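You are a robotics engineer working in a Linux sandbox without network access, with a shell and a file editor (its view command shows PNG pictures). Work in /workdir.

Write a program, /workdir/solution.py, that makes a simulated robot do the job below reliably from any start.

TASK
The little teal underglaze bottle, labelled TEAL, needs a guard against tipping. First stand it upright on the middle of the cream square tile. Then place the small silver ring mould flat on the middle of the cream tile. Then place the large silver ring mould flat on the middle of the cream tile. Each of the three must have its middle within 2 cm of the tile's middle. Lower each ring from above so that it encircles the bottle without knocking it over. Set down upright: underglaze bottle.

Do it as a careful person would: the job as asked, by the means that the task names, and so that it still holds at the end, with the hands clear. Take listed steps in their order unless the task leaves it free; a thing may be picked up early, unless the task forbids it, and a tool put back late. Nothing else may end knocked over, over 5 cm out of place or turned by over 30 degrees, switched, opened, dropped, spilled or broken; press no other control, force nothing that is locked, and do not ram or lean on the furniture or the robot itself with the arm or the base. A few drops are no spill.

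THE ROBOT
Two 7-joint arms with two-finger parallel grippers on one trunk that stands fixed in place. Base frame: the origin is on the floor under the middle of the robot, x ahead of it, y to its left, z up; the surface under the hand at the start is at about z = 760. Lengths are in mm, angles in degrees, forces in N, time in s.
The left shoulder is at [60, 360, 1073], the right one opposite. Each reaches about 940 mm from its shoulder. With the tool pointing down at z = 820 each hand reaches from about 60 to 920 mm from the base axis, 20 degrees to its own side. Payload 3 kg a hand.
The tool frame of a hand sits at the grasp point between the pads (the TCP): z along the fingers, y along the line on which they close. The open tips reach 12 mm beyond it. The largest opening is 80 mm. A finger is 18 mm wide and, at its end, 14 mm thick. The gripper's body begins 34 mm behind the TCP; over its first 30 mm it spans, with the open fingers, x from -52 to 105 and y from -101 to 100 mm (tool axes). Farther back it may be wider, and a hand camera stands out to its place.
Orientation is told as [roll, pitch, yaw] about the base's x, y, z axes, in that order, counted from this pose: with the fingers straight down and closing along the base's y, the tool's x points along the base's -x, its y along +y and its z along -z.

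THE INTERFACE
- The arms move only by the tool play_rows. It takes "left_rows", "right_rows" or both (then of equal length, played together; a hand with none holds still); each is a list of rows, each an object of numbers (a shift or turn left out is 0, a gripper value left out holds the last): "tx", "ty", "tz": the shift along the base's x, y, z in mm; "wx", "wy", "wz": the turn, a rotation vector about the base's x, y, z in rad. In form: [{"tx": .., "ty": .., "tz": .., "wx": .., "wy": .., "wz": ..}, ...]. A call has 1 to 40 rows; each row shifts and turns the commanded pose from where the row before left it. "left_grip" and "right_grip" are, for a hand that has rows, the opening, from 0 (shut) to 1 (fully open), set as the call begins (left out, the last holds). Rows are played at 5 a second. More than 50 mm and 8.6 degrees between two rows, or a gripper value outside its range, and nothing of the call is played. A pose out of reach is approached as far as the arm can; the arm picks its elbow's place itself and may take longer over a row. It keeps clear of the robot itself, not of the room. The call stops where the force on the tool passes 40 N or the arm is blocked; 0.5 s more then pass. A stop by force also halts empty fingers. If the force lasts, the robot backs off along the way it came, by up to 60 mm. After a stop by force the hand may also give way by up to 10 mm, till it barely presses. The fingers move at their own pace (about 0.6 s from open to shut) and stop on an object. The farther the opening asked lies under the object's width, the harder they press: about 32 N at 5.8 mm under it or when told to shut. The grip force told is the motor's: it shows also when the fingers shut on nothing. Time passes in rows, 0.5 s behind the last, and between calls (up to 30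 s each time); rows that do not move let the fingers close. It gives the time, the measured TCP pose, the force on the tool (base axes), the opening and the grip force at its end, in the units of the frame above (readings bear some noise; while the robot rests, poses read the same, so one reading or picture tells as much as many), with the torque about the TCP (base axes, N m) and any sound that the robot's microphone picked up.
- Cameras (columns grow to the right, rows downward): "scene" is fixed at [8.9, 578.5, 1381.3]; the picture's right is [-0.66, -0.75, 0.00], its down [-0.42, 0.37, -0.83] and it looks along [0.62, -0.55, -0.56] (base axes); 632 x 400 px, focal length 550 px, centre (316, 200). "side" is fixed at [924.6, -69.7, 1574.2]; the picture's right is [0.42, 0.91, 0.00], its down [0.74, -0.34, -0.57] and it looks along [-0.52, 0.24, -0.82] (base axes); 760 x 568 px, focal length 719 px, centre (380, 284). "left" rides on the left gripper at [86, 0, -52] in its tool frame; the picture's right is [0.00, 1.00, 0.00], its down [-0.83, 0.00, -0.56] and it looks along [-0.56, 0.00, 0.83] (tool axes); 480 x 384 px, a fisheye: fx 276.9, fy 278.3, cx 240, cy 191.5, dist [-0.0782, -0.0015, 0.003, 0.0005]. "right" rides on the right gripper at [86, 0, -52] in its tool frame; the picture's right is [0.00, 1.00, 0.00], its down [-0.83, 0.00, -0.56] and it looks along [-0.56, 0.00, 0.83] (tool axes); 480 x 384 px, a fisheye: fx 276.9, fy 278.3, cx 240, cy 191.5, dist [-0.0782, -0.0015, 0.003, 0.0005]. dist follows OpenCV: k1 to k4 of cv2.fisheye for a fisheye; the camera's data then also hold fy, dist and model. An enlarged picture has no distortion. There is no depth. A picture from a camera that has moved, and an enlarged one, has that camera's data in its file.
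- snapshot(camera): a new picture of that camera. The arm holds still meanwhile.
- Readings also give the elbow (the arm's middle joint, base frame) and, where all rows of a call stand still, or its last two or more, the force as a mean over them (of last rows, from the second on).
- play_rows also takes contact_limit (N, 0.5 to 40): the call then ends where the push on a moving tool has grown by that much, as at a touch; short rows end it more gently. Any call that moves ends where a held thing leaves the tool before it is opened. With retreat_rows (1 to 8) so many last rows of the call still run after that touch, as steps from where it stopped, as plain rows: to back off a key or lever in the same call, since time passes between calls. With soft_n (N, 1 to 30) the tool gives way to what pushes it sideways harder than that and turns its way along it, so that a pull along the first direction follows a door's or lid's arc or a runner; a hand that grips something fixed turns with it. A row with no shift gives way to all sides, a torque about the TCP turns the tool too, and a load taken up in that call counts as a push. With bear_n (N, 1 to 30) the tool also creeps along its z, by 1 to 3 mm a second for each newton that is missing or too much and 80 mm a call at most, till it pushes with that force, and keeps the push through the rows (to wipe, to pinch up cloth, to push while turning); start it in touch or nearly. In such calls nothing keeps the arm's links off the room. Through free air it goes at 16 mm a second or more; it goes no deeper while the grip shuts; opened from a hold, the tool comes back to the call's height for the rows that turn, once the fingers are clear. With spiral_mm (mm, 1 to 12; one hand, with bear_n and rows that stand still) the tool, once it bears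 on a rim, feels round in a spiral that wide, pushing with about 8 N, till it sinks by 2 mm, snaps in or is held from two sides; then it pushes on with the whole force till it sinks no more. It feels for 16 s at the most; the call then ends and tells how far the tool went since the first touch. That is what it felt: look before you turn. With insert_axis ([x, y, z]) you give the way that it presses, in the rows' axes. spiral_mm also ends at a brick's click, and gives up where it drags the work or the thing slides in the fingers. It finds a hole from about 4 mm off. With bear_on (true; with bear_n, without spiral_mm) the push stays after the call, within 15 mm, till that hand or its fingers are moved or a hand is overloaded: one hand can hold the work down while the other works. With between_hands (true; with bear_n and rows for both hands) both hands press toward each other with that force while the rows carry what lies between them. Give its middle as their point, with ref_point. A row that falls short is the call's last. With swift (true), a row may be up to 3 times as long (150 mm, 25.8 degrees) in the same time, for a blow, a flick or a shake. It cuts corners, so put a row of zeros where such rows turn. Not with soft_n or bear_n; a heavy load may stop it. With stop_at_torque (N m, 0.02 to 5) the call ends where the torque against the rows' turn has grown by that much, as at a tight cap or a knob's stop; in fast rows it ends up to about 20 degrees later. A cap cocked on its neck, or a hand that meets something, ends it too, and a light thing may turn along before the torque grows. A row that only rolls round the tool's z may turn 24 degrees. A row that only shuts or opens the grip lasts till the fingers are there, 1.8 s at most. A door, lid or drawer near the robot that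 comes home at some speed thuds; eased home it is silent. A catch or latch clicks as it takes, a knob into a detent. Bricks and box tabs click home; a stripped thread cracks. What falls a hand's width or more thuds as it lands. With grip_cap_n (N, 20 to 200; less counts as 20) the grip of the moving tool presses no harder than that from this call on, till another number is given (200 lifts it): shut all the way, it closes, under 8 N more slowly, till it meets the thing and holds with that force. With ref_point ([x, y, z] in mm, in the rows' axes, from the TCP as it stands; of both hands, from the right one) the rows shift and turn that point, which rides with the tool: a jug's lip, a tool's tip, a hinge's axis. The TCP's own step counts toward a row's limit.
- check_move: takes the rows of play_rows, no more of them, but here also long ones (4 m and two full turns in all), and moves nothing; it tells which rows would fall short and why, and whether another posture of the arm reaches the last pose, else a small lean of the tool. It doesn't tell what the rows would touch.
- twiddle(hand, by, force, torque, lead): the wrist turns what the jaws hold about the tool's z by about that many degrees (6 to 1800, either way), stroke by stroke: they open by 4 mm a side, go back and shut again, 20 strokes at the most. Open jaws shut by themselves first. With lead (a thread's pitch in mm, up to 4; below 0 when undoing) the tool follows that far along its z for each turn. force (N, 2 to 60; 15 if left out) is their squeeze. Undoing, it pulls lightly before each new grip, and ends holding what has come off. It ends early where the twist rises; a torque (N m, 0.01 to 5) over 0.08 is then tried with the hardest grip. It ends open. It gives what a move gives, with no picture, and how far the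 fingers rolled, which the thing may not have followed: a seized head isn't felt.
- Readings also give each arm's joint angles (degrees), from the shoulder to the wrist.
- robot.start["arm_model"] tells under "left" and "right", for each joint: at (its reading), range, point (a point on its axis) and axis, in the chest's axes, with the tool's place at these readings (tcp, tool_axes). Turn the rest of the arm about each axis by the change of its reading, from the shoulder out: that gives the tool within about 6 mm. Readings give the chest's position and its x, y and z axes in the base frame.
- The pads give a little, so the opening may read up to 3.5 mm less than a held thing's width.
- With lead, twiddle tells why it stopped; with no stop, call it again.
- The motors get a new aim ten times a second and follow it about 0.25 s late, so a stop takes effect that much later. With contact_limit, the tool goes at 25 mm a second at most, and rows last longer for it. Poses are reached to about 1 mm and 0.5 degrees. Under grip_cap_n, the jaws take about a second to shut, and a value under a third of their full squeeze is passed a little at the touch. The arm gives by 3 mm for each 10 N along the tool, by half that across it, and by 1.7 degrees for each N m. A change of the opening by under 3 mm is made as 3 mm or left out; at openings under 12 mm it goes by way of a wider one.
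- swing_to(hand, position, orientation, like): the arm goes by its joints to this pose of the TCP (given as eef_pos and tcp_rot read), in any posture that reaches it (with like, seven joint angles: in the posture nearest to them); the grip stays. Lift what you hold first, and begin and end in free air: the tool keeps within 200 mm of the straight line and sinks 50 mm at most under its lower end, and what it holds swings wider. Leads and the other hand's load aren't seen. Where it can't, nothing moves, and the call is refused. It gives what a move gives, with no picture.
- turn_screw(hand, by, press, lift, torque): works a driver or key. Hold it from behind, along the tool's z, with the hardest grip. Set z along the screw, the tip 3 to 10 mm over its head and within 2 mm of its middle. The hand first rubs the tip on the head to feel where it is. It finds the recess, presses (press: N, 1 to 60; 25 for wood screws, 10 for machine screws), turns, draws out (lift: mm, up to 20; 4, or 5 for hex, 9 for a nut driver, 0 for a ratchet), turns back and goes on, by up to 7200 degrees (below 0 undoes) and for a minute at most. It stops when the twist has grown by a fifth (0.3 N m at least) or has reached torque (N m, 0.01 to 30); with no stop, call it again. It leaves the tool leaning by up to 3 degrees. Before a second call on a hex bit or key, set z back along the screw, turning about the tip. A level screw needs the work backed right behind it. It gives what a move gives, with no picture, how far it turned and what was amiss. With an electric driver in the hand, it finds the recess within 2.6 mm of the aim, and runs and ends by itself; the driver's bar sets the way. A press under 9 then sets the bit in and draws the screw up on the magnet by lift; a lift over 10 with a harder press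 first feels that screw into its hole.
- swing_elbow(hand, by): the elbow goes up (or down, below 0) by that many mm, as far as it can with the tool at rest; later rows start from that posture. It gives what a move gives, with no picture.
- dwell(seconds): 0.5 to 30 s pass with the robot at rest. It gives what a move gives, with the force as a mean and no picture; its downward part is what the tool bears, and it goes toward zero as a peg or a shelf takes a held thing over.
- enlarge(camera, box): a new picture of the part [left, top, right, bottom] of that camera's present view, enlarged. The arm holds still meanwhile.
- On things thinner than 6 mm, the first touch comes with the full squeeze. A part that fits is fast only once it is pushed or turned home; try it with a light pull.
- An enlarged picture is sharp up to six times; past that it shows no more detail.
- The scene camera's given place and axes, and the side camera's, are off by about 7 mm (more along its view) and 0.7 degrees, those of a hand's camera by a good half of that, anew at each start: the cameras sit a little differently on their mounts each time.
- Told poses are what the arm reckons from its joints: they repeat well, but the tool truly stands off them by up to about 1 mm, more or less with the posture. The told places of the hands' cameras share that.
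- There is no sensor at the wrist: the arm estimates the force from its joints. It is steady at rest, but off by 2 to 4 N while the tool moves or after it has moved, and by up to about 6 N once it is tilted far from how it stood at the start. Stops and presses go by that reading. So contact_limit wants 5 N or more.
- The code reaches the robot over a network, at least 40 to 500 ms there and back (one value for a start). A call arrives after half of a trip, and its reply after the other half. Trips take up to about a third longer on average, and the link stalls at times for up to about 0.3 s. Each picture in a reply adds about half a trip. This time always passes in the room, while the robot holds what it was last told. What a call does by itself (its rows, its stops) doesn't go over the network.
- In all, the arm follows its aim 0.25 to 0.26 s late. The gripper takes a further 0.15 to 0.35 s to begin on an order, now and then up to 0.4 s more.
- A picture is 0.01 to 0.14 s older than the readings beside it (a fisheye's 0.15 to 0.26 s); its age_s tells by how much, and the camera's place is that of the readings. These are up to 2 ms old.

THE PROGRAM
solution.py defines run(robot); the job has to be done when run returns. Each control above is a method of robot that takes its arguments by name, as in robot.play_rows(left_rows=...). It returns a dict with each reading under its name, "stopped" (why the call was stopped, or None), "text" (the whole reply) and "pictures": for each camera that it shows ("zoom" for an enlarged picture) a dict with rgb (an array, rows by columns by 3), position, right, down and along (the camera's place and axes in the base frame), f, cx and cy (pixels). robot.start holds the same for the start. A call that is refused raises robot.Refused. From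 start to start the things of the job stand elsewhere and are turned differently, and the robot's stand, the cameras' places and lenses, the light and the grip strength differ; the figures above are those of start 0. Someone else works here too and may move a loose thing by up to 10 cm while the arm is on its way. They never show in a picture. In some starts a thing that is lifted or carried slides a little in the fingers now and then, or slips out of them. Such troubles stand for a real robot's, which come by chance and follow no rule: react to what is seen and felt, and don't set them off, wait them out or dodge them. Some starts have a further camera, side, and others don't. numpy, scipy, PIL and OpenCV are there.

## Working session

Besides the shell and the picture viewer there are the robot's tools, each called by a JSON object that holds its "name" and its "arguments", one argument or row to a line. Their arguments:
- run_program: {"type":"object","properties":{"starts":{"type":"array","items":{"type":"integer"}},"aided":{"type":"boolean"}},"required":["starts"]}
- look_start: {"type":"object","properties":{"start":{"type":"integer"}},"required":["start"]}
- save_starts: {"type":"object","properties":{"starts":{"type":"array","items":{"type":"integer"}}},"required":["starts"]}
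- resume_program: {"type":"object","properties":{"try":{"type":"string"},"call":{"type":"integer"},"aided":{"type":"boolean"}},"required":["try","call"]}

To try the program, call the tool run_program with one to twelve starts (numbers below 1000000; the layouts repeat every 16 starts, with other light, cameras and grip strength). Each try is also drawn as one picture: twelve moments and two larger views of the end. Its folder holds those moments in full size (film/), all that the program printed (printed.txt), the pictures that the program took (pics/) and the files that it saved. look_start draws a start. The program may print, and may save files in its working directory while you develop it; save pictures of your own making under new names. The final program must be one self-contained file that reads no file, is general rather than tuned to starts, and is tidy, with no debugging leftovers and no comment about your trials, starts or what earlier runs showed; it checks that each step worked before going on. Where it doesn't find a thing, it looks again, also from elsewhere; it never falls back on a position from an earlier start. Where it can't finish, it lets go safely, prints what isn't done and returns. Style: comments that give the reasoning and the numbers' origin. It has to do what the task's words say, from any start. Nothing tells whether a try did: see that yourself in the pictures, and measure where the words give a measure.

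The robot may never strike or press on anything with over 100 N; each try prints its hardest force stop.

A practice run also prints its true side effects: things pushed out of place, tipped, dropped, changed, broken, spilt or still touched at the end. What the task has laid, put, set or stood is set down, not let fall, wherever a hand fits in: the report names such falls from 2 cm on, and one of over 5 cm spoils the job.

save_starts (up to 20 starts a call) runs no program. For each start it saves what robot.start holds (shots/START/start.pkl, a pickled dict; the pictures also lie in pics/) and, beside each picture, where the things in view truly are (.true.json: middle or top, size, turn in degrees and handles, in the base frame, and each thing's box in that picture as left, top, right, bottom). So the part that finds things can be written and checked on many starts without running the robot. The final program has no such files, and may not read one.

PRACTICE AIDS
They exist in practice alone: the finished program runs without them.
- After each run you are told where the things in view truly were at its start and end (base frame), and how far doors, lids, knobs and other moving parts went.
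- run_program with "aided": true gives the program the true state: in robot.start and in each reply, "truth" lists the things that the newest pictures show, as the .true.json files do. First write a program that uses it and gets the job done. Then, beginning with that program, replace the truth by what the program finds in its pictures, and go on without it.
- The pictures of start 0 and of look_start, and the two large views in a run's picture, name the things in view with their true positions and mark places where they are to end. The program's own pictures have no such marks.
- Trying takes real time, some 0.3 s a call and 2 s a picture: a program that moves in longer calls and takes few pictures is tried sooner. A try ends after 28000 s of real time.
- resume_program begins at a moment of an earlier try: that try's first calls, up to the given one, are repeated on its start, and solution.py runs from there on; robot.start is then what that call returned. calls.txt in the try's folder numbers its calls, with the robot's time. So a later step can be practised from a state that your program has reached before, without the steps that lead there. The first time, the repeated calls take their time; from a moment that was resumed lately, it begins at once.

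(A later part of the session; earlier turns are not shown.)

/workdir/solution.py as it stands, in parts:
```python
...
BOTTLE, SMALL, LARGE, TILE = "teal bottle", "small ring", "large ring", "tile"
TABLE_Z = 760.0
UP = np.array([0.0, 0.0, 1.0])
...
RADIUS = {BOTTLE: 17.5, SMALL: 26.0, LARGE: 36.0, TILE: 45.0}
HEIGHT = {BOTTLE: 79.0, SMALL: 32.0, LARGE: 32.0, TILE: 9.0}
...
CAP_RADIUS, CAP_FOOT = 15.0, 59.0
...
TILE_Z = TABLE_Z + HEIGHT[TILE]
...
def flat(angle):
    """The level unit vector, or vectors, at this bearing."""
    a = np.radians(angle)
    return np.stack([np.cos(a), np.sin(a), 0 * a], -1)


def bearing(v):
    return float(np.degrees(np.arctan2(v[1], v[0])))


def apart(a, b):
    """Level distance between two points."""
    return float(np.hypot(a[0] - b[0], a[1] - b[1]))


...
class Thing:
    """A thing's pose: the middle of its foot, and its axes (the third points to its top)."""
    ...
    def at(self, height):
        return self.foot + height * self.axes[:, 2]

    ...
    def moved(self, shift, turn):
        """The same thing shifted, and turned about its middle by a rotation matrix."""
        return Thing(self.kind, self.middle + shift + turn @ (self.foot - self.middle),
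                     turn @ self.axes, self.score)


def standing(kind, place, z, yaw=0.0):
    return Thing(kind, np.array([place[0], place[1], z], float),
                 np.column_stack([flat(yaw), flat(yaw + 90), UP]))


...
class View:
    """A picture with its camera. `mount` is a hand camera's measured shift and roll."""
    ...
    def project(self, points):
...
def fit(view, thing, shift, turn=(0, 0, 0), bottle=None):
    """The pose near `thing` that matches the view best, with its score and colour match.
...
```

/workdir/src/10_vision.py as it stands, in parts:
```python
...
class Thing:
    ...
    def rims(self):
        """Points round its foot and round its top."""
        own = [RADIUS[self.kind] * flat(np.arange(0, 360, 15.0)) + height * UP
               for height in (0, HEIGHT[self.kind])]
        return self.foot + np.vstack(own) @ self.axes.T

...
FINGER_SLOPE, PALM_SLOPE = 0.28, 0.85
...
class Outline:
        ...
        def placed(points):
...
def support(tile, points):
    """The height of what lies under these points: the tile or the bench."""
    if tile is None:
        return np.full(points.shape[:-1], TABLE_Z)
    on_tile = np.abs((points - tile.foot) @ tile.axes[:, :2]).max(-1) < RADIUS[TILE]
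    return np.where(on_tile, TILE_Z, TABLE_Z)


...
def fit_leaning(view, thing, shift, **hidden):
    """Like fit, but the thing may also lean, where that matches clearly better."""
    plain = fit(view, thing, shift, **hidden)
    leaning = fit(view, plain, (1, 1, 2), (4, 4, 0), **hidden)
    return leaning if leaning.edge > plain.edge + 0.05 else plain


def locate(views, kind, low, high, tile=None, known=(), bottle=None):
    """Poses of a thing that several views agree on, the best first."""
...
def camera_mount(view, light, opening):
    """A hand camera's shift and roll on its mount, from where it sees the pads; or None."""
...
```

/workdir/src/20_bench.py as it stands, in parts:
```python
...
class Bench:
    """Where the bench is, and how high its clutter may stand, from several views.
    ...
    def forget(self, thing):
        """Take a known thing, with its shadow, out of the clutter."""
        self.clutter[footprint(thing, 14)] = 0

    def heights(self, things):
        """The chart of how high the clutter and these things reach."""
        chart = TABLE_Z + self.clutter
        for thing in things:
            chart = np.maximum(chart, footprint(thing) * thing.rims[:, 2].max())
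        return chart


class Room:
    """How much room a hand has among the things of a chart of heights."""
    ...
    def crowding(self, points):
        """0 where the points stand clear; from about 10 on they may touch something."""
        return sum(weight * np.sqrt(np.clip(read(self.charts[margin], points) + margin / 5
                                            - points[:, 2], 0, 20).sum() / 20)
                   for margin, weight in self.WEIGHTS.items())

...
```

```bash
cd /workdir && cat > src/30_arm.py <<'EOF'


# -------------------------------------------------------------------- the arms

WORK_LEAN, SURVEY_LEAN = 55.0, 40.0
OPEN = 80.0
LEVEL_TOOL = np.diag([-1.0, 1.0, -1.0])  # the tool's axes at roll = pitch = yaw = 0
HIGH_Z = 1080.0  # the hand then passes over a wine bottle, 300 mm tall

# Places are given for the left arm; the right one mirrors them. At REST a hand
# is out of the other arm's way.
REST, SWING_PLACE = (520, 430), (520, 260)

# The leaning hand is twisted outward (+1) or inward (-1) from the line of its arm,
# for in that line the wrist would flip. Each way is a posture of its own, named
# here by rough joint angles.
POSTURES = {1: [20, -20, 0, 150, -60, 30, -100], -1: [20, -20, 0, 150, 90, 35, 60]}


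class Setback(Exception):
    """A step did not go as planned, and has to begin anew with a look."""


def tool_axes(heading, lean):
    """The tool's axes with the fingers leaning from straight down toward the heading."""
    ahead, (c, s, _) = flat(heading), flat(lean)
    return np.column_stack([c * ahead + s * UP, flat(heading - 90), s * ahead - c * UP])


def hand_points():
    """Points on the open hand and the wrist, in the tool's frame."""
    fingers = [(x, side * (OPEN / 2 + y), z) for x in (-9, 9) for side in (-1, 1)
               for y in (0, 8, 16) for z in (12, 0, -12, -24)]
    palm = [(x, y, z) for x, z in ((20, -34), (-20, -34), (-24, -55), (-28, -78), (-32, -105))
            for y in np.linspace(-102, 102, 16)]
    boxes = [(x, y, z) for x, z in ((-52, -46), (-52, -60), (-52, -73), (-52, -86),
                                    (50, -34), (80, -34), (105, -50)) for y in (-18, 0, 18)]
    wrist = [(*(50 * flat(angle)[:2]), z) for angle in range(90, 271, 30)
             for z in range(-105, -300, -25)]
    return np.array(fingers + palm + boxes + wrist, float)


HAND = hand_points()
# In the outward posture the forearm's end hangs beside the wrist. From the arm's
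# model, at long reach: ahead of the TCP, outward of it and above it.
FOREARM = np.array([(ahead, out + offset, up) for offset in (-40, -20, 0, 20, 40)
                    for ahead, out, up in ((-170, 157, 70), (-205, 143, 20), (-240, 135, 20))])


class Arm:
    """One arm. Its pose is a place, a heading and a lean; the jaws always close level."""

    def __init__(self, robot, name):
        self.robot, self.name = robot, name
        self.side = 1 if name == "left" else -1
        self.shoulder = np.array([60.0, 360.0 * self.side])
        self.reply = robot.start
        self.posture = None
        self.load = None  # the thing in the jaws, in the tool's frame
        self.heading = 180.0 * self.side
        self.aim_here()
        self.mount = None
        self.lens = robot.start["pictures"][name]
        camera = View(self.lens)
        self.camera_place = (camera.position - self.position) @ self.axes
        self.camera_axes = camera.axes @ self.axes

    @property
    def position(self):
        return np.array(self.reply[self.name + "_eef_pos"], float)

    @property
    def axes(self):
        turn = Rotation.from_euler("xyz", self.reply[self.name + "_tcp_rot"], degrees=True)
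        return turn.as_matrix() @ LEVEL_TOOL

    @property
    def width(self):
        return self.reply[self.name + "_gripper_width"]

    @property
    def holding(self):
        """Whether the jaws stand at the load's width; the pads give by up to 3.5 mm."""
        if self.load is None:
            return False
        radius = RADIUS[self.load.kind]
        least = CAP_RADIUS if self.load.kind == BOTTLE else radius
        return 2 * least - 6 < self.width < 2 * radius + 2

    def hold(self, thing):
        """Note where this thing lies in the hand."""
        self.load = Thing(thing.kind, (thing.foot - self.position) @ self.axes,
                          self.axes.T @ thing.axes)

    def carried(self, place=None, axes=None):
        """The load in the base frame, with the tool as it stands or at another pose."""
        if place is None:
            place, axes = self.position, self.axes
        return Thing(self.load.kind, place + axes @ self.load.foot, axes @ self.load.axes)

    def body(self, place, heading, lean, posture):
        """Points on the hand, the wrist and the forearm's end at such a pose."""
        points = HAND @ tool_axes(heading, lean).T
        if posture == 1:
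            level = np.array([flat(heading), flat(heading + 90 * self.side), UP])
            points = np.vstack([points, FOREARM @ level])
        return place + points

    def heading_at(self, place, twist):
        """The heading that is twisted outward by so much from the arm's line to a place."""
        return bearing(place[:2] - self.shoulder) + self.side * twist

    def reaches(self, place, twist):
        # The arm's model gives 890 mm at a twist of 20 degrees, 850 at 60 and 770 at 90.
        return 380 < apart(place, self.shoulder) < 860 - 0.02 * (twist - 20) ** 2

    def follow(self, path, step, contact=None):
        """Go through the rows (x, y, z, heading, lean) of path, `step` mm a row at most.

        Returns False where a move with a contact limit was stopped.
        """
        path = np.vstack([[*self.aim, self.heading, self.lean], path])
        legs = np.diff(path, axis=0)
        marks = np.cumsum([0, *(np.maximum(np.linalg.norm(legs[:, :3], axis=1) / step,
                                           np.linalg.norm(legs[:, 3:], axis=1) / 6) + 1e-6)])
        if contact:
            parts = np.linspace(0, 1, int(marks[-1]) + 2)
        else:  # ease in and out, so that nothing is jerked
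            parts = (1 - np.cos(np.linspace(0, np.pi, int(marks[-1] * np.pi / 2) + 2))) / 2
        poses = np.column_stack([np.interp(parts[1:] * marks[-1], marks, c) for c in path.T])
        limit = {"contact_limit": contact} if contact else {}
        for first in range(0, len(poses), 40):
            rows = [self.row_to(pose) for pose in poses[first:first + 40]]
            self.reply = self.robot.play_rows(**{self.name + "_rows": rows}, **limit)
            stopped = self.reply["stopped"]
            if stopped or np.linalg.norm(self.position - self.aim) > 8:
                self.aim_here()
                if stopped and contact:
                    return False
                raise Setback(f"the {self.name} arm stopped: {stopped or 'out of reach'}")
        return True

    def row_to(self, pose):
        """The row that leads on to this pose. Rows count from the last aim, not the reading."""
        place, axes = pose[:3], tool_axes(*pose[3:])
        turn = Rotation.from_matrix(axes @ self.aim_axes.T).as_rotvec()
        row = dict(zip(("tx", "ty", "tz", "wx", "wy", "wz"), map(float, [*place - self.aim, *turn])))
        self.aim, self.aim_axes, (self.heading, self.lean) = place, axes, pose[3:]
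        return row

    def aim_here(self):
        """After a stop, the aim is where the tool came to rest."""
        self.aim, self.aim_axes = self.position, self.axes
        self.heading += (bearing(self.aim_axes[:, 1]) + 90 - self.heading + 180) % 360 - 180
        self.lean = bearing((-self.aim_axes[2, 2], self.aim_axes[2, 0]))

    def shift(self, by, step=15.0, contact=None):
        return self.follow([[*self.aim + by, self.heading, self.lean]], step, contact)

    def high_pose(self, place, posture=1, lean=SURVEY_LEAN):
        place = np.array([place[0], place[1] * self.side, HIGH_Z])
        return np.array([*place, self.heading_at(place, 35 * posture), lean])

    def go_high(self, place, lean=SURVEY_LEAN):
        self.follow([self.high_pose(place, self.posture, lean)], 40)

    def take_posture(self, posture):
        """Swing into the other posture, high up and near the robot."""
        if posture == self.posture:
            return
        if self.posture is None:  # as the job begins, the other hand may be near
            self.shift(max(HIGH_Z - self.aim[2], 0) * UP, 40)
            pose = self.high_pose(REST)
        else:
            self.go_high(SWING_PLACE, WORK_LEAN)
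            pose = self.high_pose(SWING_PLACE, posture, WORK_LEAN)
        turn = Rotation.from_matrix(tool_axes(*pose[3:]) @ LEVEL_TOOL)
        self.reply = self.robot.swing_to(hand=self.name, position=pose[:3].tolist(),
                                         orientation=turn.as_euler("xyz", degrees=True).tolist(),
                                         like=POSTURES[posture])
        self.row_to(pose)
        self.posture = posture
        if np.linalg.norm(self.position - self.aim) > 8:
            self.aim_here()
            self.posture = None
            raise Setback(f"the {self.name} arm stopped in its swing")

    def rest(self):
        self.take_posture(1)
        self.go_high(REST)

    def grip(self, opening):
        self.reply = self.robot.play_rows(**{self.name + "_rows": [{}],
                                             self.name + "_grip": min(opening / OPEN, 1.0)})

    def let_go(self):
        """Open in small steps: a pad that leaves fast drags a light thing along."""
        width = self.width
        for wider in (4, 8, 16):
            if 10 < width < OPEN - wider - 2:
                self.grip(width + wider)
        self.grip(OPEN)
        self.load = None

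    def look(self, point=None, radius=None):
        """A new view from the hand camera: all of it, or the ball round a point enlarged."""
        if point is None:
            return View(self.robot.snapshot(camera=self.name)["pictures"][self.name], self.mount)
        right, down, along = self.camera_axes @ self.axes.T
        camera = View(dict(self.lens, right=right, down=down, along=along,
                           position=self.position + self.axes @ self.camera_place), self.mount)
        half = camera.focal[0] * radius / np.linalg.norm(point - camera.position)
        middle = np.clip(camera.project(point), 0, camera.size)
        box = np.clip([middle - half, middle + half], 0, camera.size).ravel().tolist()
        return View(self.robot.enlarge(camera=self.name, box=box)["pictures"]["zoom"], self.mount)

    def measure_camera(self):
        """The camera sits some mm off its told place: find that from where it sees the pads.

        The pads stay put in the picture while the hand moves, so the brightest of
        a few pictures shows them against bare bench.
        """
        lights = []
        for place in ((640, 150), (690, 240), (650, 330), (740, 150), (600, 250), (740, 400)):
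            self.go_high(place, WORK_LEAN)
            view = self.look(self.position, 68)
            light = view.picture["rgb"].max(2).astype(np.float32)
            lights.append(cv2.GaussianBlur(light, (0, 0), 1))
            if len(lights) >= 3:
                self.mount = camera_mount(view, np.max(lights, 0), self.width)
                if self.mount is not None:
                    return
EOF
cat > src/40_job.py <<'EOF'


# --------------------------------------------------------------------- the job

ORDER = (BOTTLE, SMALL, LARGE)

# The hand's lowest corner hangs 17 mm under the TCP, so a grip 27 mm up clears the bench
# by 10 mm. The bottle is gripped above its middle, and so hangs upright by itself.
GRIP_HEIGHT = {BOTTLE: 45.0, SMALL: 27.0, LARGE: 27.0}
SHORT_OF_AXIS = 5.0  # still well on the pads, and the palm stays 7 mm off the cap
LOOK_Z = 920.0  # the hand then clears the bottle on the tile by over 50 mm

STATIONS = ((560, 150), (710, 290), REST)  # from where each hand surveys the bench
SEARCH_LOW, SEARCH_HIGH = np.array([420.0, -640.0]), np.array([960.0, 640.0])

# A true match in a close view scores 0.2 or more above these, a false one stays under them.
CONFIRMED = {BOTTLE: 0.42, SMALL: 0.62, LARGE: 0.62, TILE: 0.62}
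PLAUSIBLE = {BOTTLE: 0.4, SMALL: 0.6, LARGE: 0.6, TILE: 0.6}  # the same for the survey

TOLERANCE = 16.0  # the task's 20 mm, less the error of measuring
CENTRED = 8.0  # a bottle this near the middle leaves the large ring wholly on the tile
MOST_ROUNDS = 20


@dataclass
class Plan:
    cost: float
    arm: Arm
    posture: int
    pick_heading: float
    put_heading: float


def grip_place(thing, heading):
    return thing.at(GRIP_HEIGHT[thing.kind]) - SHORT_OF_AXIS * flat(heading)


class Job:
    def __init__(self, robot):
        self.robot = robot
        self.arms = [Arm(robot, "left"), Arm(robot, "right")]
        self.things = {}
        self.bench = None
        self.placed = set()  # things that were set down on the tile and then seen there
        self.tries = dict.fromkeys(ORDER, 0)
        self.doubted = []  # things that the survey found, but a close look did not

    # Looking

    def survey(self, offset):
        """Look over the bench with both hands, from their stations moved by this offset."""
        views = []
        for arm in self.arms:
            for station in STATIONS:
                arm.go_high(station if station == REST else np.add(station, offset))
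                views.append(arm.look())
        self.bench = Bench(views)
        for kind in (TILE, BOTTLE, LARGE, SMALL):
            self.find(views, kind, SEARCH_LOW, SEARCH_HIGH)
        for thing in self.things.values():
            self.bench.forget(thing)

    def find(self, views, kind, low, high):
        """Note where a thing stands in these wide views, or forget it if they don't show it."""
        known = self.things.pop(kind, None)

        def belief(thing):
            score = thing.score
            score -= 0.2 * sum(d.kind == kind and apart(d.foot, thing.foot) < 15 for d in self.doubted)
            if known is not None and apart(known.foot, thing.foot) < 6:
                return score + 0.15
            if kind == SMALL and LARGE in self.things:  # half of a large rim looks like a small one
                score -= 0.15 * (apart(self.things[LARGE].foot, thing.foot) < RADIUS[LARGE])
            return score

        best = max(locate(views, kind, low, high, self.things.get(TILE), [known] if known else [],
                          self.things.get(BOTTLE)), key=belief, default=None)
        if best is not None and belief(best) > PLAUSIBLE[kind]:
            # What was measured close up is worth more, as long as it is still there.
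            unmoved = kind in self.placed and known and apart(known.foot, best.foot) < 6
            self.things[kind] = known if unmoved else best

    def confirm(self, view, kind, slack=4, **hidden):
        """Measure a thing anew in a close view; False if it isn't where it was thought to be."""
        thing = self.things[kind]
        if kind != BOTTLE:
            hidden.setdefault("bottle", self.things.get(BOTTLE))
        if kind in (SMALL, LARGE):
            thing = fit_leaning(view, thing, (slack, slack, 0), **hidden)
        else:
            thing = fit(view, thing, (slack, slack, 0), (0, 0, 4 * (kind == TILE)), **hidden)
        if thing.score > CONFIRMED[kind]:
            self.things[kind] = thing
        return thing.score > CONFIRMED[kind]

    def check_load(self, arm):
        """See how the load lies in the hand now, since it may have slid. Returns the view."""
        kind = arm.load.kind
        if not arm.holding:
            raise Setback(f"the {kind} is not in the hand")
        view = arm.look(arm.position, 55)
        expected = arm.carried()
        best = (fit if kind == BOTTLE else fit_leaning)(view, expected, (2, 2, 3))
        if best.edge < 0.6:
            hinge = arm.axes[:, 1]
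            for tilt in (0, 15, -15, 30, -30):
                turn = Rotation.from_rotvec(tilt * hinge, degrees=True).as_matrix()
                for slide in (0, 10, 20, 30):
                    start = expected.moved(-slide * UP, turn, arm.position)
                    other = fit(view, start, (3, 3, 4), (4 * abs(hinge) if tilt else (0, 0, 0)))
                    if other.score > best.score + 0.05:
                        best = other
        if best.edge < 0.4:
            raise Setback(f"I can't see how the {kind} lies in the hand")
        arm.hold(best)
        return view

    # Deciding

    def in_place(self, kind):
        if kind not in self.placed or kind not in self.things or TILE not in self.things:
            return False
        thing = self.things[kind]
        # Until a ring is round it, the bottle is easily set down a second time.
        strict = kind == BOTTLE and self.placed == {BOTTLE} and self.tries[kind] < 3
        return (thing.tilt < 5 and abs(thing.foot[2] - TILE_Z) < 5
                and apart(thing.foot, self.things[TILE].foot) < (CENTRED if strict else TOLERANCE))

    def open_steps(self):
        return [kind for kind in ORDER if not self.in_place(kind)]

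    @staticmethod
    def guides(kind):
        """What a thing is centred on: the tile, or whatever it has to pass over."""
        return ORDER[:ORDER.index(kind)] or (TILE,)

    def goal(self, kind):
        place = np.mean([self.things[guide].foot for guide in self.guides(kind)], 0)
        return standing(kind, place, TILE_Z)

    def next_move(self, kind):
        """The move that comes next toward placing this thing: its kind, plan and free spot."""
        for needed in (TILE, kind):
            if needed not in self.things:
                raise Setback(f"I can't find the {needed}")
        thing, goal = self.things[kind], self.goal(kind)
        for other in ORDER[:ORDER.index(kind):-1]:  # a later ring may be in the way
            ring = self.things.get(other)
            if ring and (apart(ring.foot, thing.foot) < RADIUS[other]
                         or apart(ring.foot, goal.foot) < RADIUS[other] + RADIUS[kind] + 15):
                return other, *self.plan_aside(ring, goal)
        plan = self.plan(thing, goal)
        if plan:
            return kind, plan, None
        return kind, *self.plan_aside(thing, goal)  # the other arm takes it on from there

    def room(self, *without):
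        return Room(self.bench.heights(t for k, t in self.things.items() if k not in without))

    def nested(self, thing):
        """The thing's kind, and whatever stands inside it."""
        return [thing.kind, *(kind for kind in ORDER if kind in self.things
                              and apart(self.things[kind].foot, thing.foot) < RADIUS[thing.kind])]

    @staticmethod
    def best_heading(arm, posture, thing, room):
        """The cost and heading of the roomiest way for this hand to hold a thing there."""
        options = [(np.inf, 0.0)]
        for twist in range(25, 91, 5):
            if arm.reaches(thing.foot, twist):
                heading = arm.heading_at(thing.foot, posture * twist)
                points = arm.body(grip_place(thing, heading), heading, WORK_LEAN, posture)
                # All else equal: an easy wrist, and a hand that comes from the bench's front.
                ease = abs(twist - 40) / 30 + max(abs(heading) - 45, 0) / 20
                options.append((room.crowding(points) + ease, heading))
        return min(options)

    def plan(self, thing, goal):
        """The roomiest way for one arm to take a thing to a goal, or None."""
        ends = [(end, self.room(*self.nested(end))) for end in (thing, goal)]
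        plans = []
        for arm in self.arms:
            for posture in POSTURES:
                pick, put = (self.best_heading(arm, posture, *end) for end in ends)
                stretch = max(apart(end.foot, arm.shoulder) for end, _ in ends)
                cost = pick[0] + put[0] + (posture != 1) + max(stretch - 750, 0) / 50
                plans.append(Plan(cost, arm, posture, pick[1], put[1]))
        best = min(plans, key=lambda plan: plan.cost)
        return best if np.isfinite(best.cost) else None

    def free_spots(self, kind, near, arms):
        """Bare places in reach of these arms, the roomy ones near a point first."""
        taken = self.bench.heights(t for k, t in self.things.items() if k != kind) > TABLE_Z
        space = np.minimum(CELL * ndimage.distance_transform_edt(~taken), self.bench.from_edge)
        cells, space = CELLS[::4, ::4].reshape(-1, 3), space[::4, ::4].ravel()
        cost = np.linalg.norm(cells - near, axis=1) + 6 * np.maximum(RADIUS[kind] + 60 - space, 0)
        return [standing(kind, cells[i], TABLE_Z) for i in np.argsort(cost)
                if space[i] > RADIUS[kind] + 15 and all(arm.reaches(cells[i], 60) for arm in arms)]

    def plan_aside(self, thing, goal):
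        """A plan, and a spot near the goal, to set a thing down where both arms reach it."""
        options = []
        for spot in self.free_spots(thing.kind, goal.foot, self.arms)[:30]:
            there, onward = self.plan(thing, spot), self.plan(spot, goal)
            if there and onward:
                options.append((there.cost + onward.cost + len(options) / 10, there, spot))
        if not options:
            raise Setback(f"I can't reach the {thing.kind} and its place")
        return min(options, key=lambda option: option[0])[1:]

    # Moving

    def travel(self, arm, place, heading, room, lean=WORK_LEAN, step=15.0):
        """Go straight to a place, but higher wherever the hand or its load needs that."""
        count = int(apart(arm.aim, place) / 12 + abs(heading - arm.heading) / 4) + 2
        path = np.linspace([*arm.aim, arm.heading, arm.lean], [*place, heading, lean], count)
        safe = [pose[2] + room.lift(self.moving_points(arm, pose)) for pose in path]
        path[:, 2] = np.maximum(path[:, 2], ndimage.maximum_filter1d(safe, 3))
        arm.follow(path, step)

    @staticmethod
    def moving_points(arm, pose):
        points = arm.body(pose[:3], *pose[3:], arm.posture)
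        if arm.load is None:
            return points
        load = arm.carried(pose[:3], tool_axes(*pose[3:]))
        return np.vstack([points, load.foot, load.rims])

    def look_closely(self, arm, thing, heading):
        """A view of the thing from just behind and above, where its side shows too."""
        place = thing.foot - 60 * flat(heading)
        self.travel(arm, [*place[:2], LOOK_Z], heading, self.room(), step=35)
        return arm.look(thing.middle, 90)

    def pick(self, arm, kind, heading):
        rough = self.things[kind]
        if not self.confirm(self.look_closely(arm, rough, heading), kind, slack=6):
            self.doubted.append(rough)
            raise Setback(f"the {kind} is not where I saw it")
        # It may be moved while the hand comes, so look once more at the last moment.
        room = self.room(*self.nested(self.things[kind]))
        hover = grip_place(self.things[kind], heading) + 45 * UP
        self.travel(arm, hover - 20 * flat(heading), heading, room)
        if not self.confirm(arm.look(self.things[kind].at(HEIGHT[kind]), 70), kind):
            raise Setback(f"the {kind} is no longer where I saw it")
        place = grip_place(self.things[kind], heading)
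        self.travel(arm, place + 45 * UP, heading, room)
        self.placed.discard(kind)
        if not arm.shift(place - arm.aim, step=6, contact=8):
            raise Setback(f"the hand met something on its way down to the {kind}")
        arm.grip(0)
        arm.hold(self.things.pop(kind))
        if not arm.holding:
            raise Setback(f"the jaws missed the {kind}")
        # Lift until it is seen to be clear: it may stay behind and slide in the fingers.
        for _ in range(4):
            lift = self.room().lift(arm.carried().rims)
            if lift < 4:
                break
            arm.shift(lift * UP, step=10)
            self.check_load(arm)

    def carry(self, arm, goal, heading):
        """Bring the load over the goal, as upright as the hand can lean and as low as is safe."""
        axis = arm.load.axes[:, 2]
        # Leaning further, the hand would meet the bench; leaning less, the cap.
        lean = float(np.clip(bearing((-axis[2], axis[0])), 50, 70 if goal.kind == BOTTLE else 61))
        place = goal.middle - arm.carried(np.zeros(3), tool_axes(heading, lean)).middle
        room = self.room()
        place[2] += room.lift(self.moving_points(arm, np.array([*place, heading, lean])))
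        self.travel(arm, place, heading, room, lean)

    def aim_at_goal(self, arm, heading):
        """Carry the load over its goal, and centre it on what the camera sees past it."""
        kind = arm.load.kind
        for _ in range(4):
            self.carry(arm, self.goal(kind), heading)
            view = self.check_load(arm)
            hidden = dict(bottle=arm.carried(), lowest=FINGER_SLOPE) if kind == BOTTLE else {}
            if not all([self.confirm(view, guide, **hidden) for guide in self.guides(kind)]):
                self.find_goal_again(arm, kind)
            elif kind != BOTTLE and arm.carried().tilt > 6:
                continue
            elif self.room().lift(arm.carried().rims) < 12:
                arm.shift((self.goal(kind).middle - arm.carried().middle) * [1, 1, 0], step=5)
                return
        raise Setback(f"I can't line the {kind} up with its place")

    def find_goal_again(self, arm, kind):
        """Step back and look for what may have been moved by up to 100 mm."""
        around = self.things[TILE].foot[:2]
        self.travel(arm, arm.aim - 130 * flat(arm.heading), arm.heading, self.room(), arm.lean)
        views = [arm.look()]
        earlier = ORDER[:ORDER.index(kind)]
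        last_seen = dict(self.things)
        for other in (TILE, *earlier):
            self.find(views, other, around - 130, around + 130)
        ready = TILE in self.things and all(self.in_place(other) for other in earlier)
        self.things = {**last_seen, **self.things}
        if not ready:
            raise Setback(f"the place for the {kind} has changed")

    @staticmethod
    def lower(arm, level, contact=5):
        """Lower the load until it touches, at most 3 mm past the level it should stand on."""
        arm.shift((level - 3 - arm.carried().rims[:, 2].min()) * UP, step=5, contact=contact)

    def put(self, arm, heading):
        """Set the load down at its goal; let go only once it is seen to stand on the tile."""
        kind = arm.load.kind
        # The force reading drifts by up to 4 N, so a stop may be a false one.
        for contact in (5, 6, 8):
            self.aim_at_goal(arm, heading)
            self.lower(arm, TILE_Z, contact)
            self.check_load(arm)
            if arm.carried().rims[:, 2].min() < TILE_Z + 4:
                break
        else:
            raise Setback(f"the {kind} does not go down to the tile")
        self.release(arm)
        self.tries[kind] += 1
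        view = self.look_closely(arm, self.things[kind], heading)
        seen = [other for other in (TILE, *ORDER[:ORDER.index(kind) + 1])
                if self.confirm(view, other)]
        if kind in seen:
            self.placed.add(kind)

    def put_aside(self, arm, spot, heading):
        self.carry(arm, spot, heading)
        self.lower(arm, TABLE_Z, contact=6)
        self.release(arm)

    def release(self, arm):
        """Let go, and draw the fingers back and up from the thing."""
        if arm.holding:
            foot = arm.carried().foot
            self.things[arm.load.kind] = standing(arm.load.kind, foot,
                                                  support(self.things.get(TILE), foot))
        arm.let_go()
        arm.shift(45 * UP - 15 * flat(arm.heading), step=10)

    def move(self, kind, plan, spot):
        arm = plan.arm
        arm.take_posture(plan.posture)
        self.pick(arm, kind, plan.pick_heading)
        if spot is None:
            self.put(arm, plan.put_heading)
        else:
            self.put_aside(arm, spot, plan.put_heading)

    def clear(self, arm):
        """Get the hand empty and back to rest, whatever state a step left it in."""
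        if arm.holding:
            room = self.room()
            spots = self.free_spots(arm.load.kind, arm.carried().foot, [arm])[:20]
            options = [(*self.best_heading(arm, arm.posture, spot, room), spot) for spot in spots]
            if options:
                _, heading, spot = min(options, key=lambda option: round(option[0] / 3))
                self.put_aside(arm, spot, heading)
            else:
                self.lower(arm, TABLE_Z)
        if arm.width < OPEN - 3:
            self.release(arm)
        arm.load = None
        if arm.aim[2] < LOOK_Z:
            arm.shift((LOOK_Z - arm.aim[2]) * UP, step=20)
        arm.rest()


def run(robot):
    job = Job(robot)
    setbacks = 0
    for _ in range(MOST_ROUNDS):
        try:
            for arm in job.arms:
                job.clear(arm)
            for arm in job.arms:
                if job.bench is None and arm.mount is None:
                    arm.measure_camera()
                    arm.rest()
            # After each setback in a row, look from somewhat different places.
            job.survey(50 * flat(110 * setbacks)[:2] * (setbacks > 0))
            if not job.open_steps():
                print("Done: the bottle stands on the tile inside both rings.")
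                return
            job.move(*job.next_move(job.open_steps()[0]))
            setbacks = 0
        except (Setback, robot.Refused) as setback:
            print(f"Looking again: {setback}.")
            setbacks += 1
            if setbacks > 6:
                break
    for arm in job.arms:
        job.clear(arm)
    print("Not done: " + ", ".join(job.open_steps()) + ".")
EOF
cat > dev.py <<'EOF'


# ---- development harness (not part of the final program)
import pickle, sys, traceback
LOG=[]; TRUE={}; _f=open('full.txt','w')
_N={'underglaze bottle':BOTTLE,'bisque tile':TILE,'small ring mould':SMALL,'large ring mould':LARGE}
_K={BOTTLE:'b',TILE:'t',SMALL:'s',LARGE:'l'}
_print=print
def say(*a): _f.write(' '.join(map(str,a))+'\n'); _f.flush()
def print(*a): say('PRINT',*a); _print(*a)
def _i(v): return str(np.round(np.asarray(v,float)).astype(int).tolist()).replace(' ','')
def _t(t):
    if t is None: return 'None'
    s=f'{_K[t.kind]}{_i(t.foot)}'+(f't{t.tilt:.0f}' if t.tilt>1 else '')
    if t.kind in TRUE:
        T=TRUE[t.kind]; s+=f"d{_i(t.at(38 if t.kind==BOTTLE else HEIGHT[t.kind]/2)-T['centre'])}"+(f"T{T['tilt']}" if T['tilt']%180 else '')
    return s+f' {t.edge:.2f}/{t.colour:.1f}'
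class _R:
    def __init__(s,r): s.r=r; s.start=r.start; s.Refused=r.Refused; s.note(r.start)
    def note(s,rep):
        s.clock=rep.get('clock',0)
        for t in rep.get('truth',[]):
            if t['name'] in _N and 'centre' in t:
                k=_N[t['name']]; o=TRUE.get(k)
                if o and not k in HELD and np.linalg.norm(np.subtract(o['centre'],t['centre']))>6: say(f'  !! {k} moved',o['centre'],t['centre'],t['tilt'])
                TRUE[k]=t
    def __getattr__(s,n):
        def f(**kw):
            rep=getattr(s.r,n)(**kw); s.note(rep); CALLS[0]+=1
            if rep.get('stopped'): say('   stop:',rep['stopped'][:90])
            for k in rep:
                if 'sound' in k or 'heard' in k: say('   ',k,rep[k])
            return rep
        return f
HELD=set(); CALLS=[0]
def _wrap(cls,name,after=None,before=None):
    f=getattr(cls,name)
    def g(self,*a,**k):
        if before: before(self,*a,**k)
        r=f(self,*a,**k)
        if after: after(r,self,*a,**k)
        return r
    setattr(cls,name,g)
def _look(v,arm,*a):
    tag=sys._getframe(2).f_code.co_name
    LOG.append(dict(tag=tag,hand=arm.name,pic=v.picture,mount=v.mount if hasattr(v,'mount') else arm.mount,truth=dict(TRUE),call=CALLS[0],load=arm.load and (arm.load.kind,arm.load.foot,arm.load.axes),read={k:x for k,x in arm.reply.items() if k not in('pictures','truth','text')}))
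_wrap(Arm,'look',_look)
_wrap(Arm,'hold',lambda r,a,t:(HELD.add(t.kind),say(f'   #{len(LOG)-1} hold',_t(t),'in',_i(a.load.foot@tool_axes(0,55).T),'w',a.width,'F',_i(a.reply[a.name+'_ft_force']))))
_wrap(Arm,'let_go',lambda r,a:HELD.clear())
_wrap(Arm,'measure_camera',lambda r,a:say('mount',a.name,a.mount and a.mount[0].round(1)))
_wrap(Job,'survey',lambda r,j,o:say(f'{j.robot.clock:.0f}s c{CALLS[0]} #{len(LOG)-1} survey',' | '.join(_t(t) for t in j.things.values()),'open',[_K[k] for k in j.open_steps()]))
_wrap(Job,'confirm',lambda r,j,v,k,**kw:say(f'   #{len(LOG)-1} {sys._getframe(2).f_code.co_name}',_t(j.things[k]) if r else 'NOT '+k))
_wrap(Job,'move',None,lambda j,k,p,s:say('move',k,p.arm.name,p.posture,round(p.pick_heading),round(p.put_heading),'cost',round(p.cost,1),s and _t(s)))
_run=run
def run(robot):
    try: _run(_R(robot))
    except BaseException: say(traceback.format_exc()); raise
    finally: pickle.dump(LOG,open('log.pkl','wb'))
EOF
cat > mk.sh <<'EOF'
#!/bin/sh
cd /workdir; cat src/*.py > final.py
if [ "$1" = final ]; then cp final.py solution.py; else cat final.py dev.py > solution.py; fi
python3 -m py_compile solution.py && wc -l final.py
EOF
chmod +x mk.sh; ./mk.sh; python3 -m pyflakes final.py 2>&1 | head
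```

```text
1184 final.py
python3.13: No module named pyflakes
```

{"name": "run_program", "arguments": {
  "starts": [15],
  "aided": true
}}

```text
start 15: the program ran to its end; ended at 1220 s after 511 calls; force stops 0; side effects: none; picture: runs/011_start15/film.png
truly, at the start (base frame, mm): underglaze bottle middle [650.0, 20.0, 798.0], turned 180.0 degrees; bisque tile face top [561.0, -192.0, 769.0], turned -25.0 degrees; small ring mould middle [600.0, -398.0, 776.0], turned 11.0 degrees; bisque tile middle [561.0, -192.0, 764.0], turned -21.0 degrees; large ring mould middle [707.0, -100.0, 776.0], turned -73.0 degrees; bottle cap middle [650.0, 20.0, 829.0], turned 180.0 degrees; calliper wing nut middle [555.0, -470.0, 774.0], turned to 0.0 degrees (shut 0.0, open 180.0); calliper leg middle [629.0, -447.0, 766.0], turned to 0.0 degrees (shut 0.0, open 60.0); wooden callipers middle [643.0, -488.0, 769.0], turned 180.0 degrees; stirring stick middle [879.0, 170.0, 853.0], turned -177.0 degrees
truly, at the end (base frame, mm): underglaze bottle middle [558.0, -190.0, 807.0], turned 106.0 degrees; bisque tile face top [561.0, -192.0, 769.0], turned -25.0 degrees; small ring mould middle [609.0, -69.0, 776.0], turned 103.0 degrees; bisque tile middle [561.0, -192.0, 764.0], turned -21.0 degrees; large ring mould middle [731.0, -109.0, 776.0], turned -84.0 degrees; calliper wing nut middle [555.0, -470.0, 774.0], turned to 0.0 degrees (shut 0.0, open 180.0); calliper leg middle [629.0, -447.0, 766.0], turned to 0.0 degrees (shut 0.0, open 60.0); bottle cap middle [558.0, -190.0, 838.0], turned 106.0 degrees; wooden callipers middle [643.0, -488.0, 769.0], turned 180.0 degrees; rubber stamp middle [610.0, -650.0, 795.0], turned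 -90.0 degrees; wine glass middle [820.0, -560.0, 857.0], turned 180.0 degrees; lid middle [950.0, -460.0, 1047.0], turned -100.0 degrees; glaze jar lid middle [880.0, 320.0, 844.0], turned -90.0 degrees
truly, parts that move: calliper wing nut turns from 0 (shut) to 180 (open) degrees: 0 at the start, 0 to 0 on the way, 0 at the end; calliper leg turns from 0 (shut) to 60 (open) degrees: 0 at the start, 0 to 0 on the way, 0 at the end; banding wheel top turns from 0 (shut) to 360 (open) degrees: 0 at the start, 0 to 0 on the way, 0 at the end; ink pad lid turns from 0 (shut) to 150 (open) degrees: -0 at the start, -0 to -0 on the way, -0 at the end
Looking again: I can't see how the small ring lies in the hand.
Looking again: I can't see how the small ring lies in the hand.
Looking again: I can't see how the small ring lies in the hand.
Looking again: I can't see how the small ring lies in the hand.
Looking again: I can't see how the small ring lies in the hand.
Looking again: I can't see how the small ring lies in the hand.
Looking again: I can't see how the small ring lies in the hand.
Looking again: I can't see how the small ring lies in the hand.
Looking again: the hand met something on its way down to the small ring.
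Not done: small ring, large ring.
```

```bash
cd /workdir && head -70 runs/011_start15/full.txt | cut -c1-220
```

```text
mount left [-0.5 -0.5 -4. ]
mount right [ 4.9 -3.4 -2. ]
0s c32 #11 survey t[562,-188,760]d[1,4,0] 0.63/1.0 | b[652,21,760]d[2,1,0] 0.44/0.7 | l[707,-98,760]d[0,2,0] 0.52/0.9 | s[601,-397,760]d[1,1,0] 0.51/1.0 open ['b', 's', 'l']
move teal bottle right -1 118 44 cost 7.3 None
   #12 pick b[648,20,760]d[-2,0,0] 0.53/0.8
   #13 pick b[649,19,760]d[-1,-1,0] 0.65/0.0
   #13 hold b[649,19,760]d[0,0,0] 0.65/0.0 in [5,0,-46] w 34.2 F [1,2,-1]
   #14 hold b[649,18,777]d[-1,-1,-1] 0.75/0.0 in [4,0,-47] w 34.2 F [0,0,-3]
   #15 hold b[561,-188,789]d[-1,-2,-1] 0.85/0.0 in [3,0,-46] w 34.2 F [2,1,0]
   #15 aim_at_goal t[559,-192,760]d[-2,0,0] 0.79/1.0
   stop: stopped in row 5 (right hand): the force on the tool changed by as much as was asked; the 
   #16 hold b[558,-193,768]d[-1,-1,-1] 0.87/0.0 in [4,0,-46] w 34.2 F [1,1,2]
   #17 put t[559,-191,760]d[-2,1,0] 0.64/1.0
   #17 put b[557,-189,769]d[-1,1,0] 0.57/0.7
0s c72 #23 survey t[562,-187,760]d[1,5,0] 0.62/1.0 | b[557,-189,769]d[-1,1,0] 0.57/0.7 | l[707,-98,760]d[0,2,0] 0.52/0.9 | s[602,-397,760]d[2,1,0] 0.52/1.0 open ['s', 'l']
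move small ring right 1 -69 -6 cost 7.3 None
   #24 pick s[600,-399,760]d[0,-1,0] 0.78/1.0
   #25 pick s[600,-399,760]d[0,-1,0] 0.82/0.8
   #25 hold s[600,-399,760]d[0,-1,0] 0.82/0.8 in [5,0,-27] w 48.2 F [0,0,1]
   #26 hold s[599,-399,865]d[-1,-1,0] 0.66/1.0 in [4,-1,-28] w 48.2 F [2,0,-2]
   #27 hold s[557,-189,943]d[-1,-1,-1] 0.66/1.0 in [4,-1,-29] w 47.9 F [0,0,-1]
   #27 aim_at_goal b[558,-189,769]d[0,1,0] 0.64/0.0
   stop: stopped in row 36 (right hand): the force on the tool changed by as much as was asked; the
PRINT Looking again: I can't see how the small ring lies in the hand.
0s c109 #34 survey t[563,-188,760]d[2,4,0] 0.63/1.0 | b[558,-189,769]d[0,1,0] 0.64/0.0 | l[707,-98,760]d[0,2,0] 0.51/0.9 | s[693,-306,760]d[3,3,0] 0.55/1.0 open ['s', 'l']
move small ring right 1 -20 -6 cost 3.9 None
   #35 pick s[690,-309,760]d[0,0,0] 0.81/1.0
   #36 pick s[690,-310,760]d[0,-1,0] 0.79/1.0
   #36 hold s[690,-310,760]d[0,-1,0] 0.79/1.0 in [7,0,-27] w 47.9 F [2,-1,2]
   #37 hold s[689,-310,777]d[-1,-1,0] 0.68/1.0 in [7,-1,-28] w 47.9 F [3,-1,-1]
   #38 hold s[554,-187,933]t4d[0,0,-1]T5 0.70/1.0 in [4,0,-37] w 47.6 F [2,0,0]
   #38 aim_at_goal b[559,-189,769]d[1,1,0] 0.60/0.0
   stop: stopped in row 34 (right hand): the force on the tool changed by as much as was asked; the
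PRINT Looking again: I can't see how the small ring lies in the hand.
   stop: stopped in row 6 (right hand): the force on the tool changed by as much as was asked; the 
0s c146 #45 survey t[560,-189,760]d[-1,3,0] 0.59/1.0 | b[559,-189,769]d[1,1,0] 0.60/0.0 | l[707,-98,760]d[0,2,0] 0.55/1.0 | s[690,-308,760]d[0,2,0] 0.64/1.0 open ['s', 'l']
move small ring right 1 -20 -21 cost 1.2 None
   #46 pick s[689,-309,760]d[-1,1,0] 0.80/1.0
   #47 pick s[689,-310,760]d[-1,0,0] 0.78/1.0
   #47 hold s[689,-310,760]d[-1,-1,0] 0.78/1.0 in [5,-1,-27] w 47.6 F [1,0,1]
   #48 hold s[689,-309,777]d[-1,0,-1] 0.68/1.0 in [5,-1,-28] w 47.6 F [1,-1,-2]
   #49 hold s[559,-188,861]t2d[-1,0,0]T2 0.69/1.0 in [4,0,-33] w 47.6 F [3,-2,-1]
   #49 aim_at_goal b[557,-190,769]d[-1,0,0] 0.72/0.0
   stop: stopped in row 19 (right hand): the force on the tool changed by as much as was asked; the
   #50 hold s[549,-194,779]t18d[-4,-1,8]T2 0.43/0.2 in [-2,-7,-24] w 47.6 F [1,-2,2]
   #51 put t[562,-191,760]d[1,1,0] 0.65/1.0
   #51 put b[558,-190,769]d[0,0,0] 0.64/0.9
   #51 put s[559,-190,769]d[0,0,0] 0.73/0.4
0s c181 #57 survey t[562,-187,760]d[1,5,0] 0.58/1.0 | b[558,-190,769]d[0,0,0] 0.64/0.9 | l[707,-99,760]d[0,1,0] 0.52/0.9 | s[559,-190,769]d[0,0,0] 0.73/0.4 open ['l']
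move large ring right -1 57 44 cost 3.1 None
   #58 pick l[705,-100,760]d[-2,0,0] 0.75/1.0
   #59 pick l[706,-100,759]d[-1,0,-1] 0.78/1.0
   #59 hold l[706,-100,759]d[-1,0,-1] 0.78/1.0 in [5,0,-28] w 67.8 F [0,1,1]
   #60 hold l[705,-101,779]d[0,-1,0] 0.71/1.0 in [5,0,-27] w 68.0 F [1,-1,-2]
   #61 hold l[559,-189,866]d[-1,-1,-1]T1 0.74/1.0 in [5,0,-28] w 67.2 F [3,1,0]
   #61 aim_at_goal b[557,-190,769]d[-1,0,0] 0.83/0.0
   #61 aim_at_goal s[559,-188,751]t6d[-1,1,-18] 0.86/0.5
   stop: stopped in row 21 (right hand): the force on the tool changed by as much as was asked; the
   #62 hold l[557,-190,768]t3d[0,-1,-1] 0.63/0.1 in [4,0,-28] w 67.2 F [3,-2,3]
   #63 put t[560,-191,760]d[-1,1,0] 0.57/0.9
   #63 put b[557,-190,769]d[-1,0,0] 0.70/0.9
   #63 put s[563,-188,771]t11d[1,2,1] 0.84/0.5
   #63 put l[557,-188,769]d[-1,1,0] 0.75/0.5
0s c219 #69 survey t[562,-188,760]d[1,4,0] 0.56/0.9 | b[557,-190,769]d[-1,0,0] 0.70/0.9 | l[557,-188,769]d[-1,1,0] 0.75/0.5 | s[563,-188,771]t11d[1,2,1] 0.84/0.5 open ['s']
move large ring right -1 44 50 cost 2.1 l[730,-110,760]d[172,79,-9] 0.00/0.0
   #70 pick l[557,-188,769]d[-1,1,0] 0.74/0.5
   #71 pick l[557,-188,768]d[-1,0,-1] 0.81/0.0
   #71 hold l[557,-188,768]d[-1,-1,-1] 0.81/0.0 in [5,0,-27] w 67.2 F [2,1,1]
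   #72 hold l[557,-188,866]d[-1,-1,-1] 0.73/1.0 in [5,0,-27] w 67.2 F [1,-1,0]
0s c253 #78 survey t[563,-186,760]d[2,6,0] 0.60/1.0 | b[557,-190,769]d[-1,0,0] 0.70/0.9 | l[732,-107,760]d[1,2,0] 0.53/1.0 | s[563,-188,771]t11d[1,2,1] 0.84/0.5 open ['s', 'l']
```

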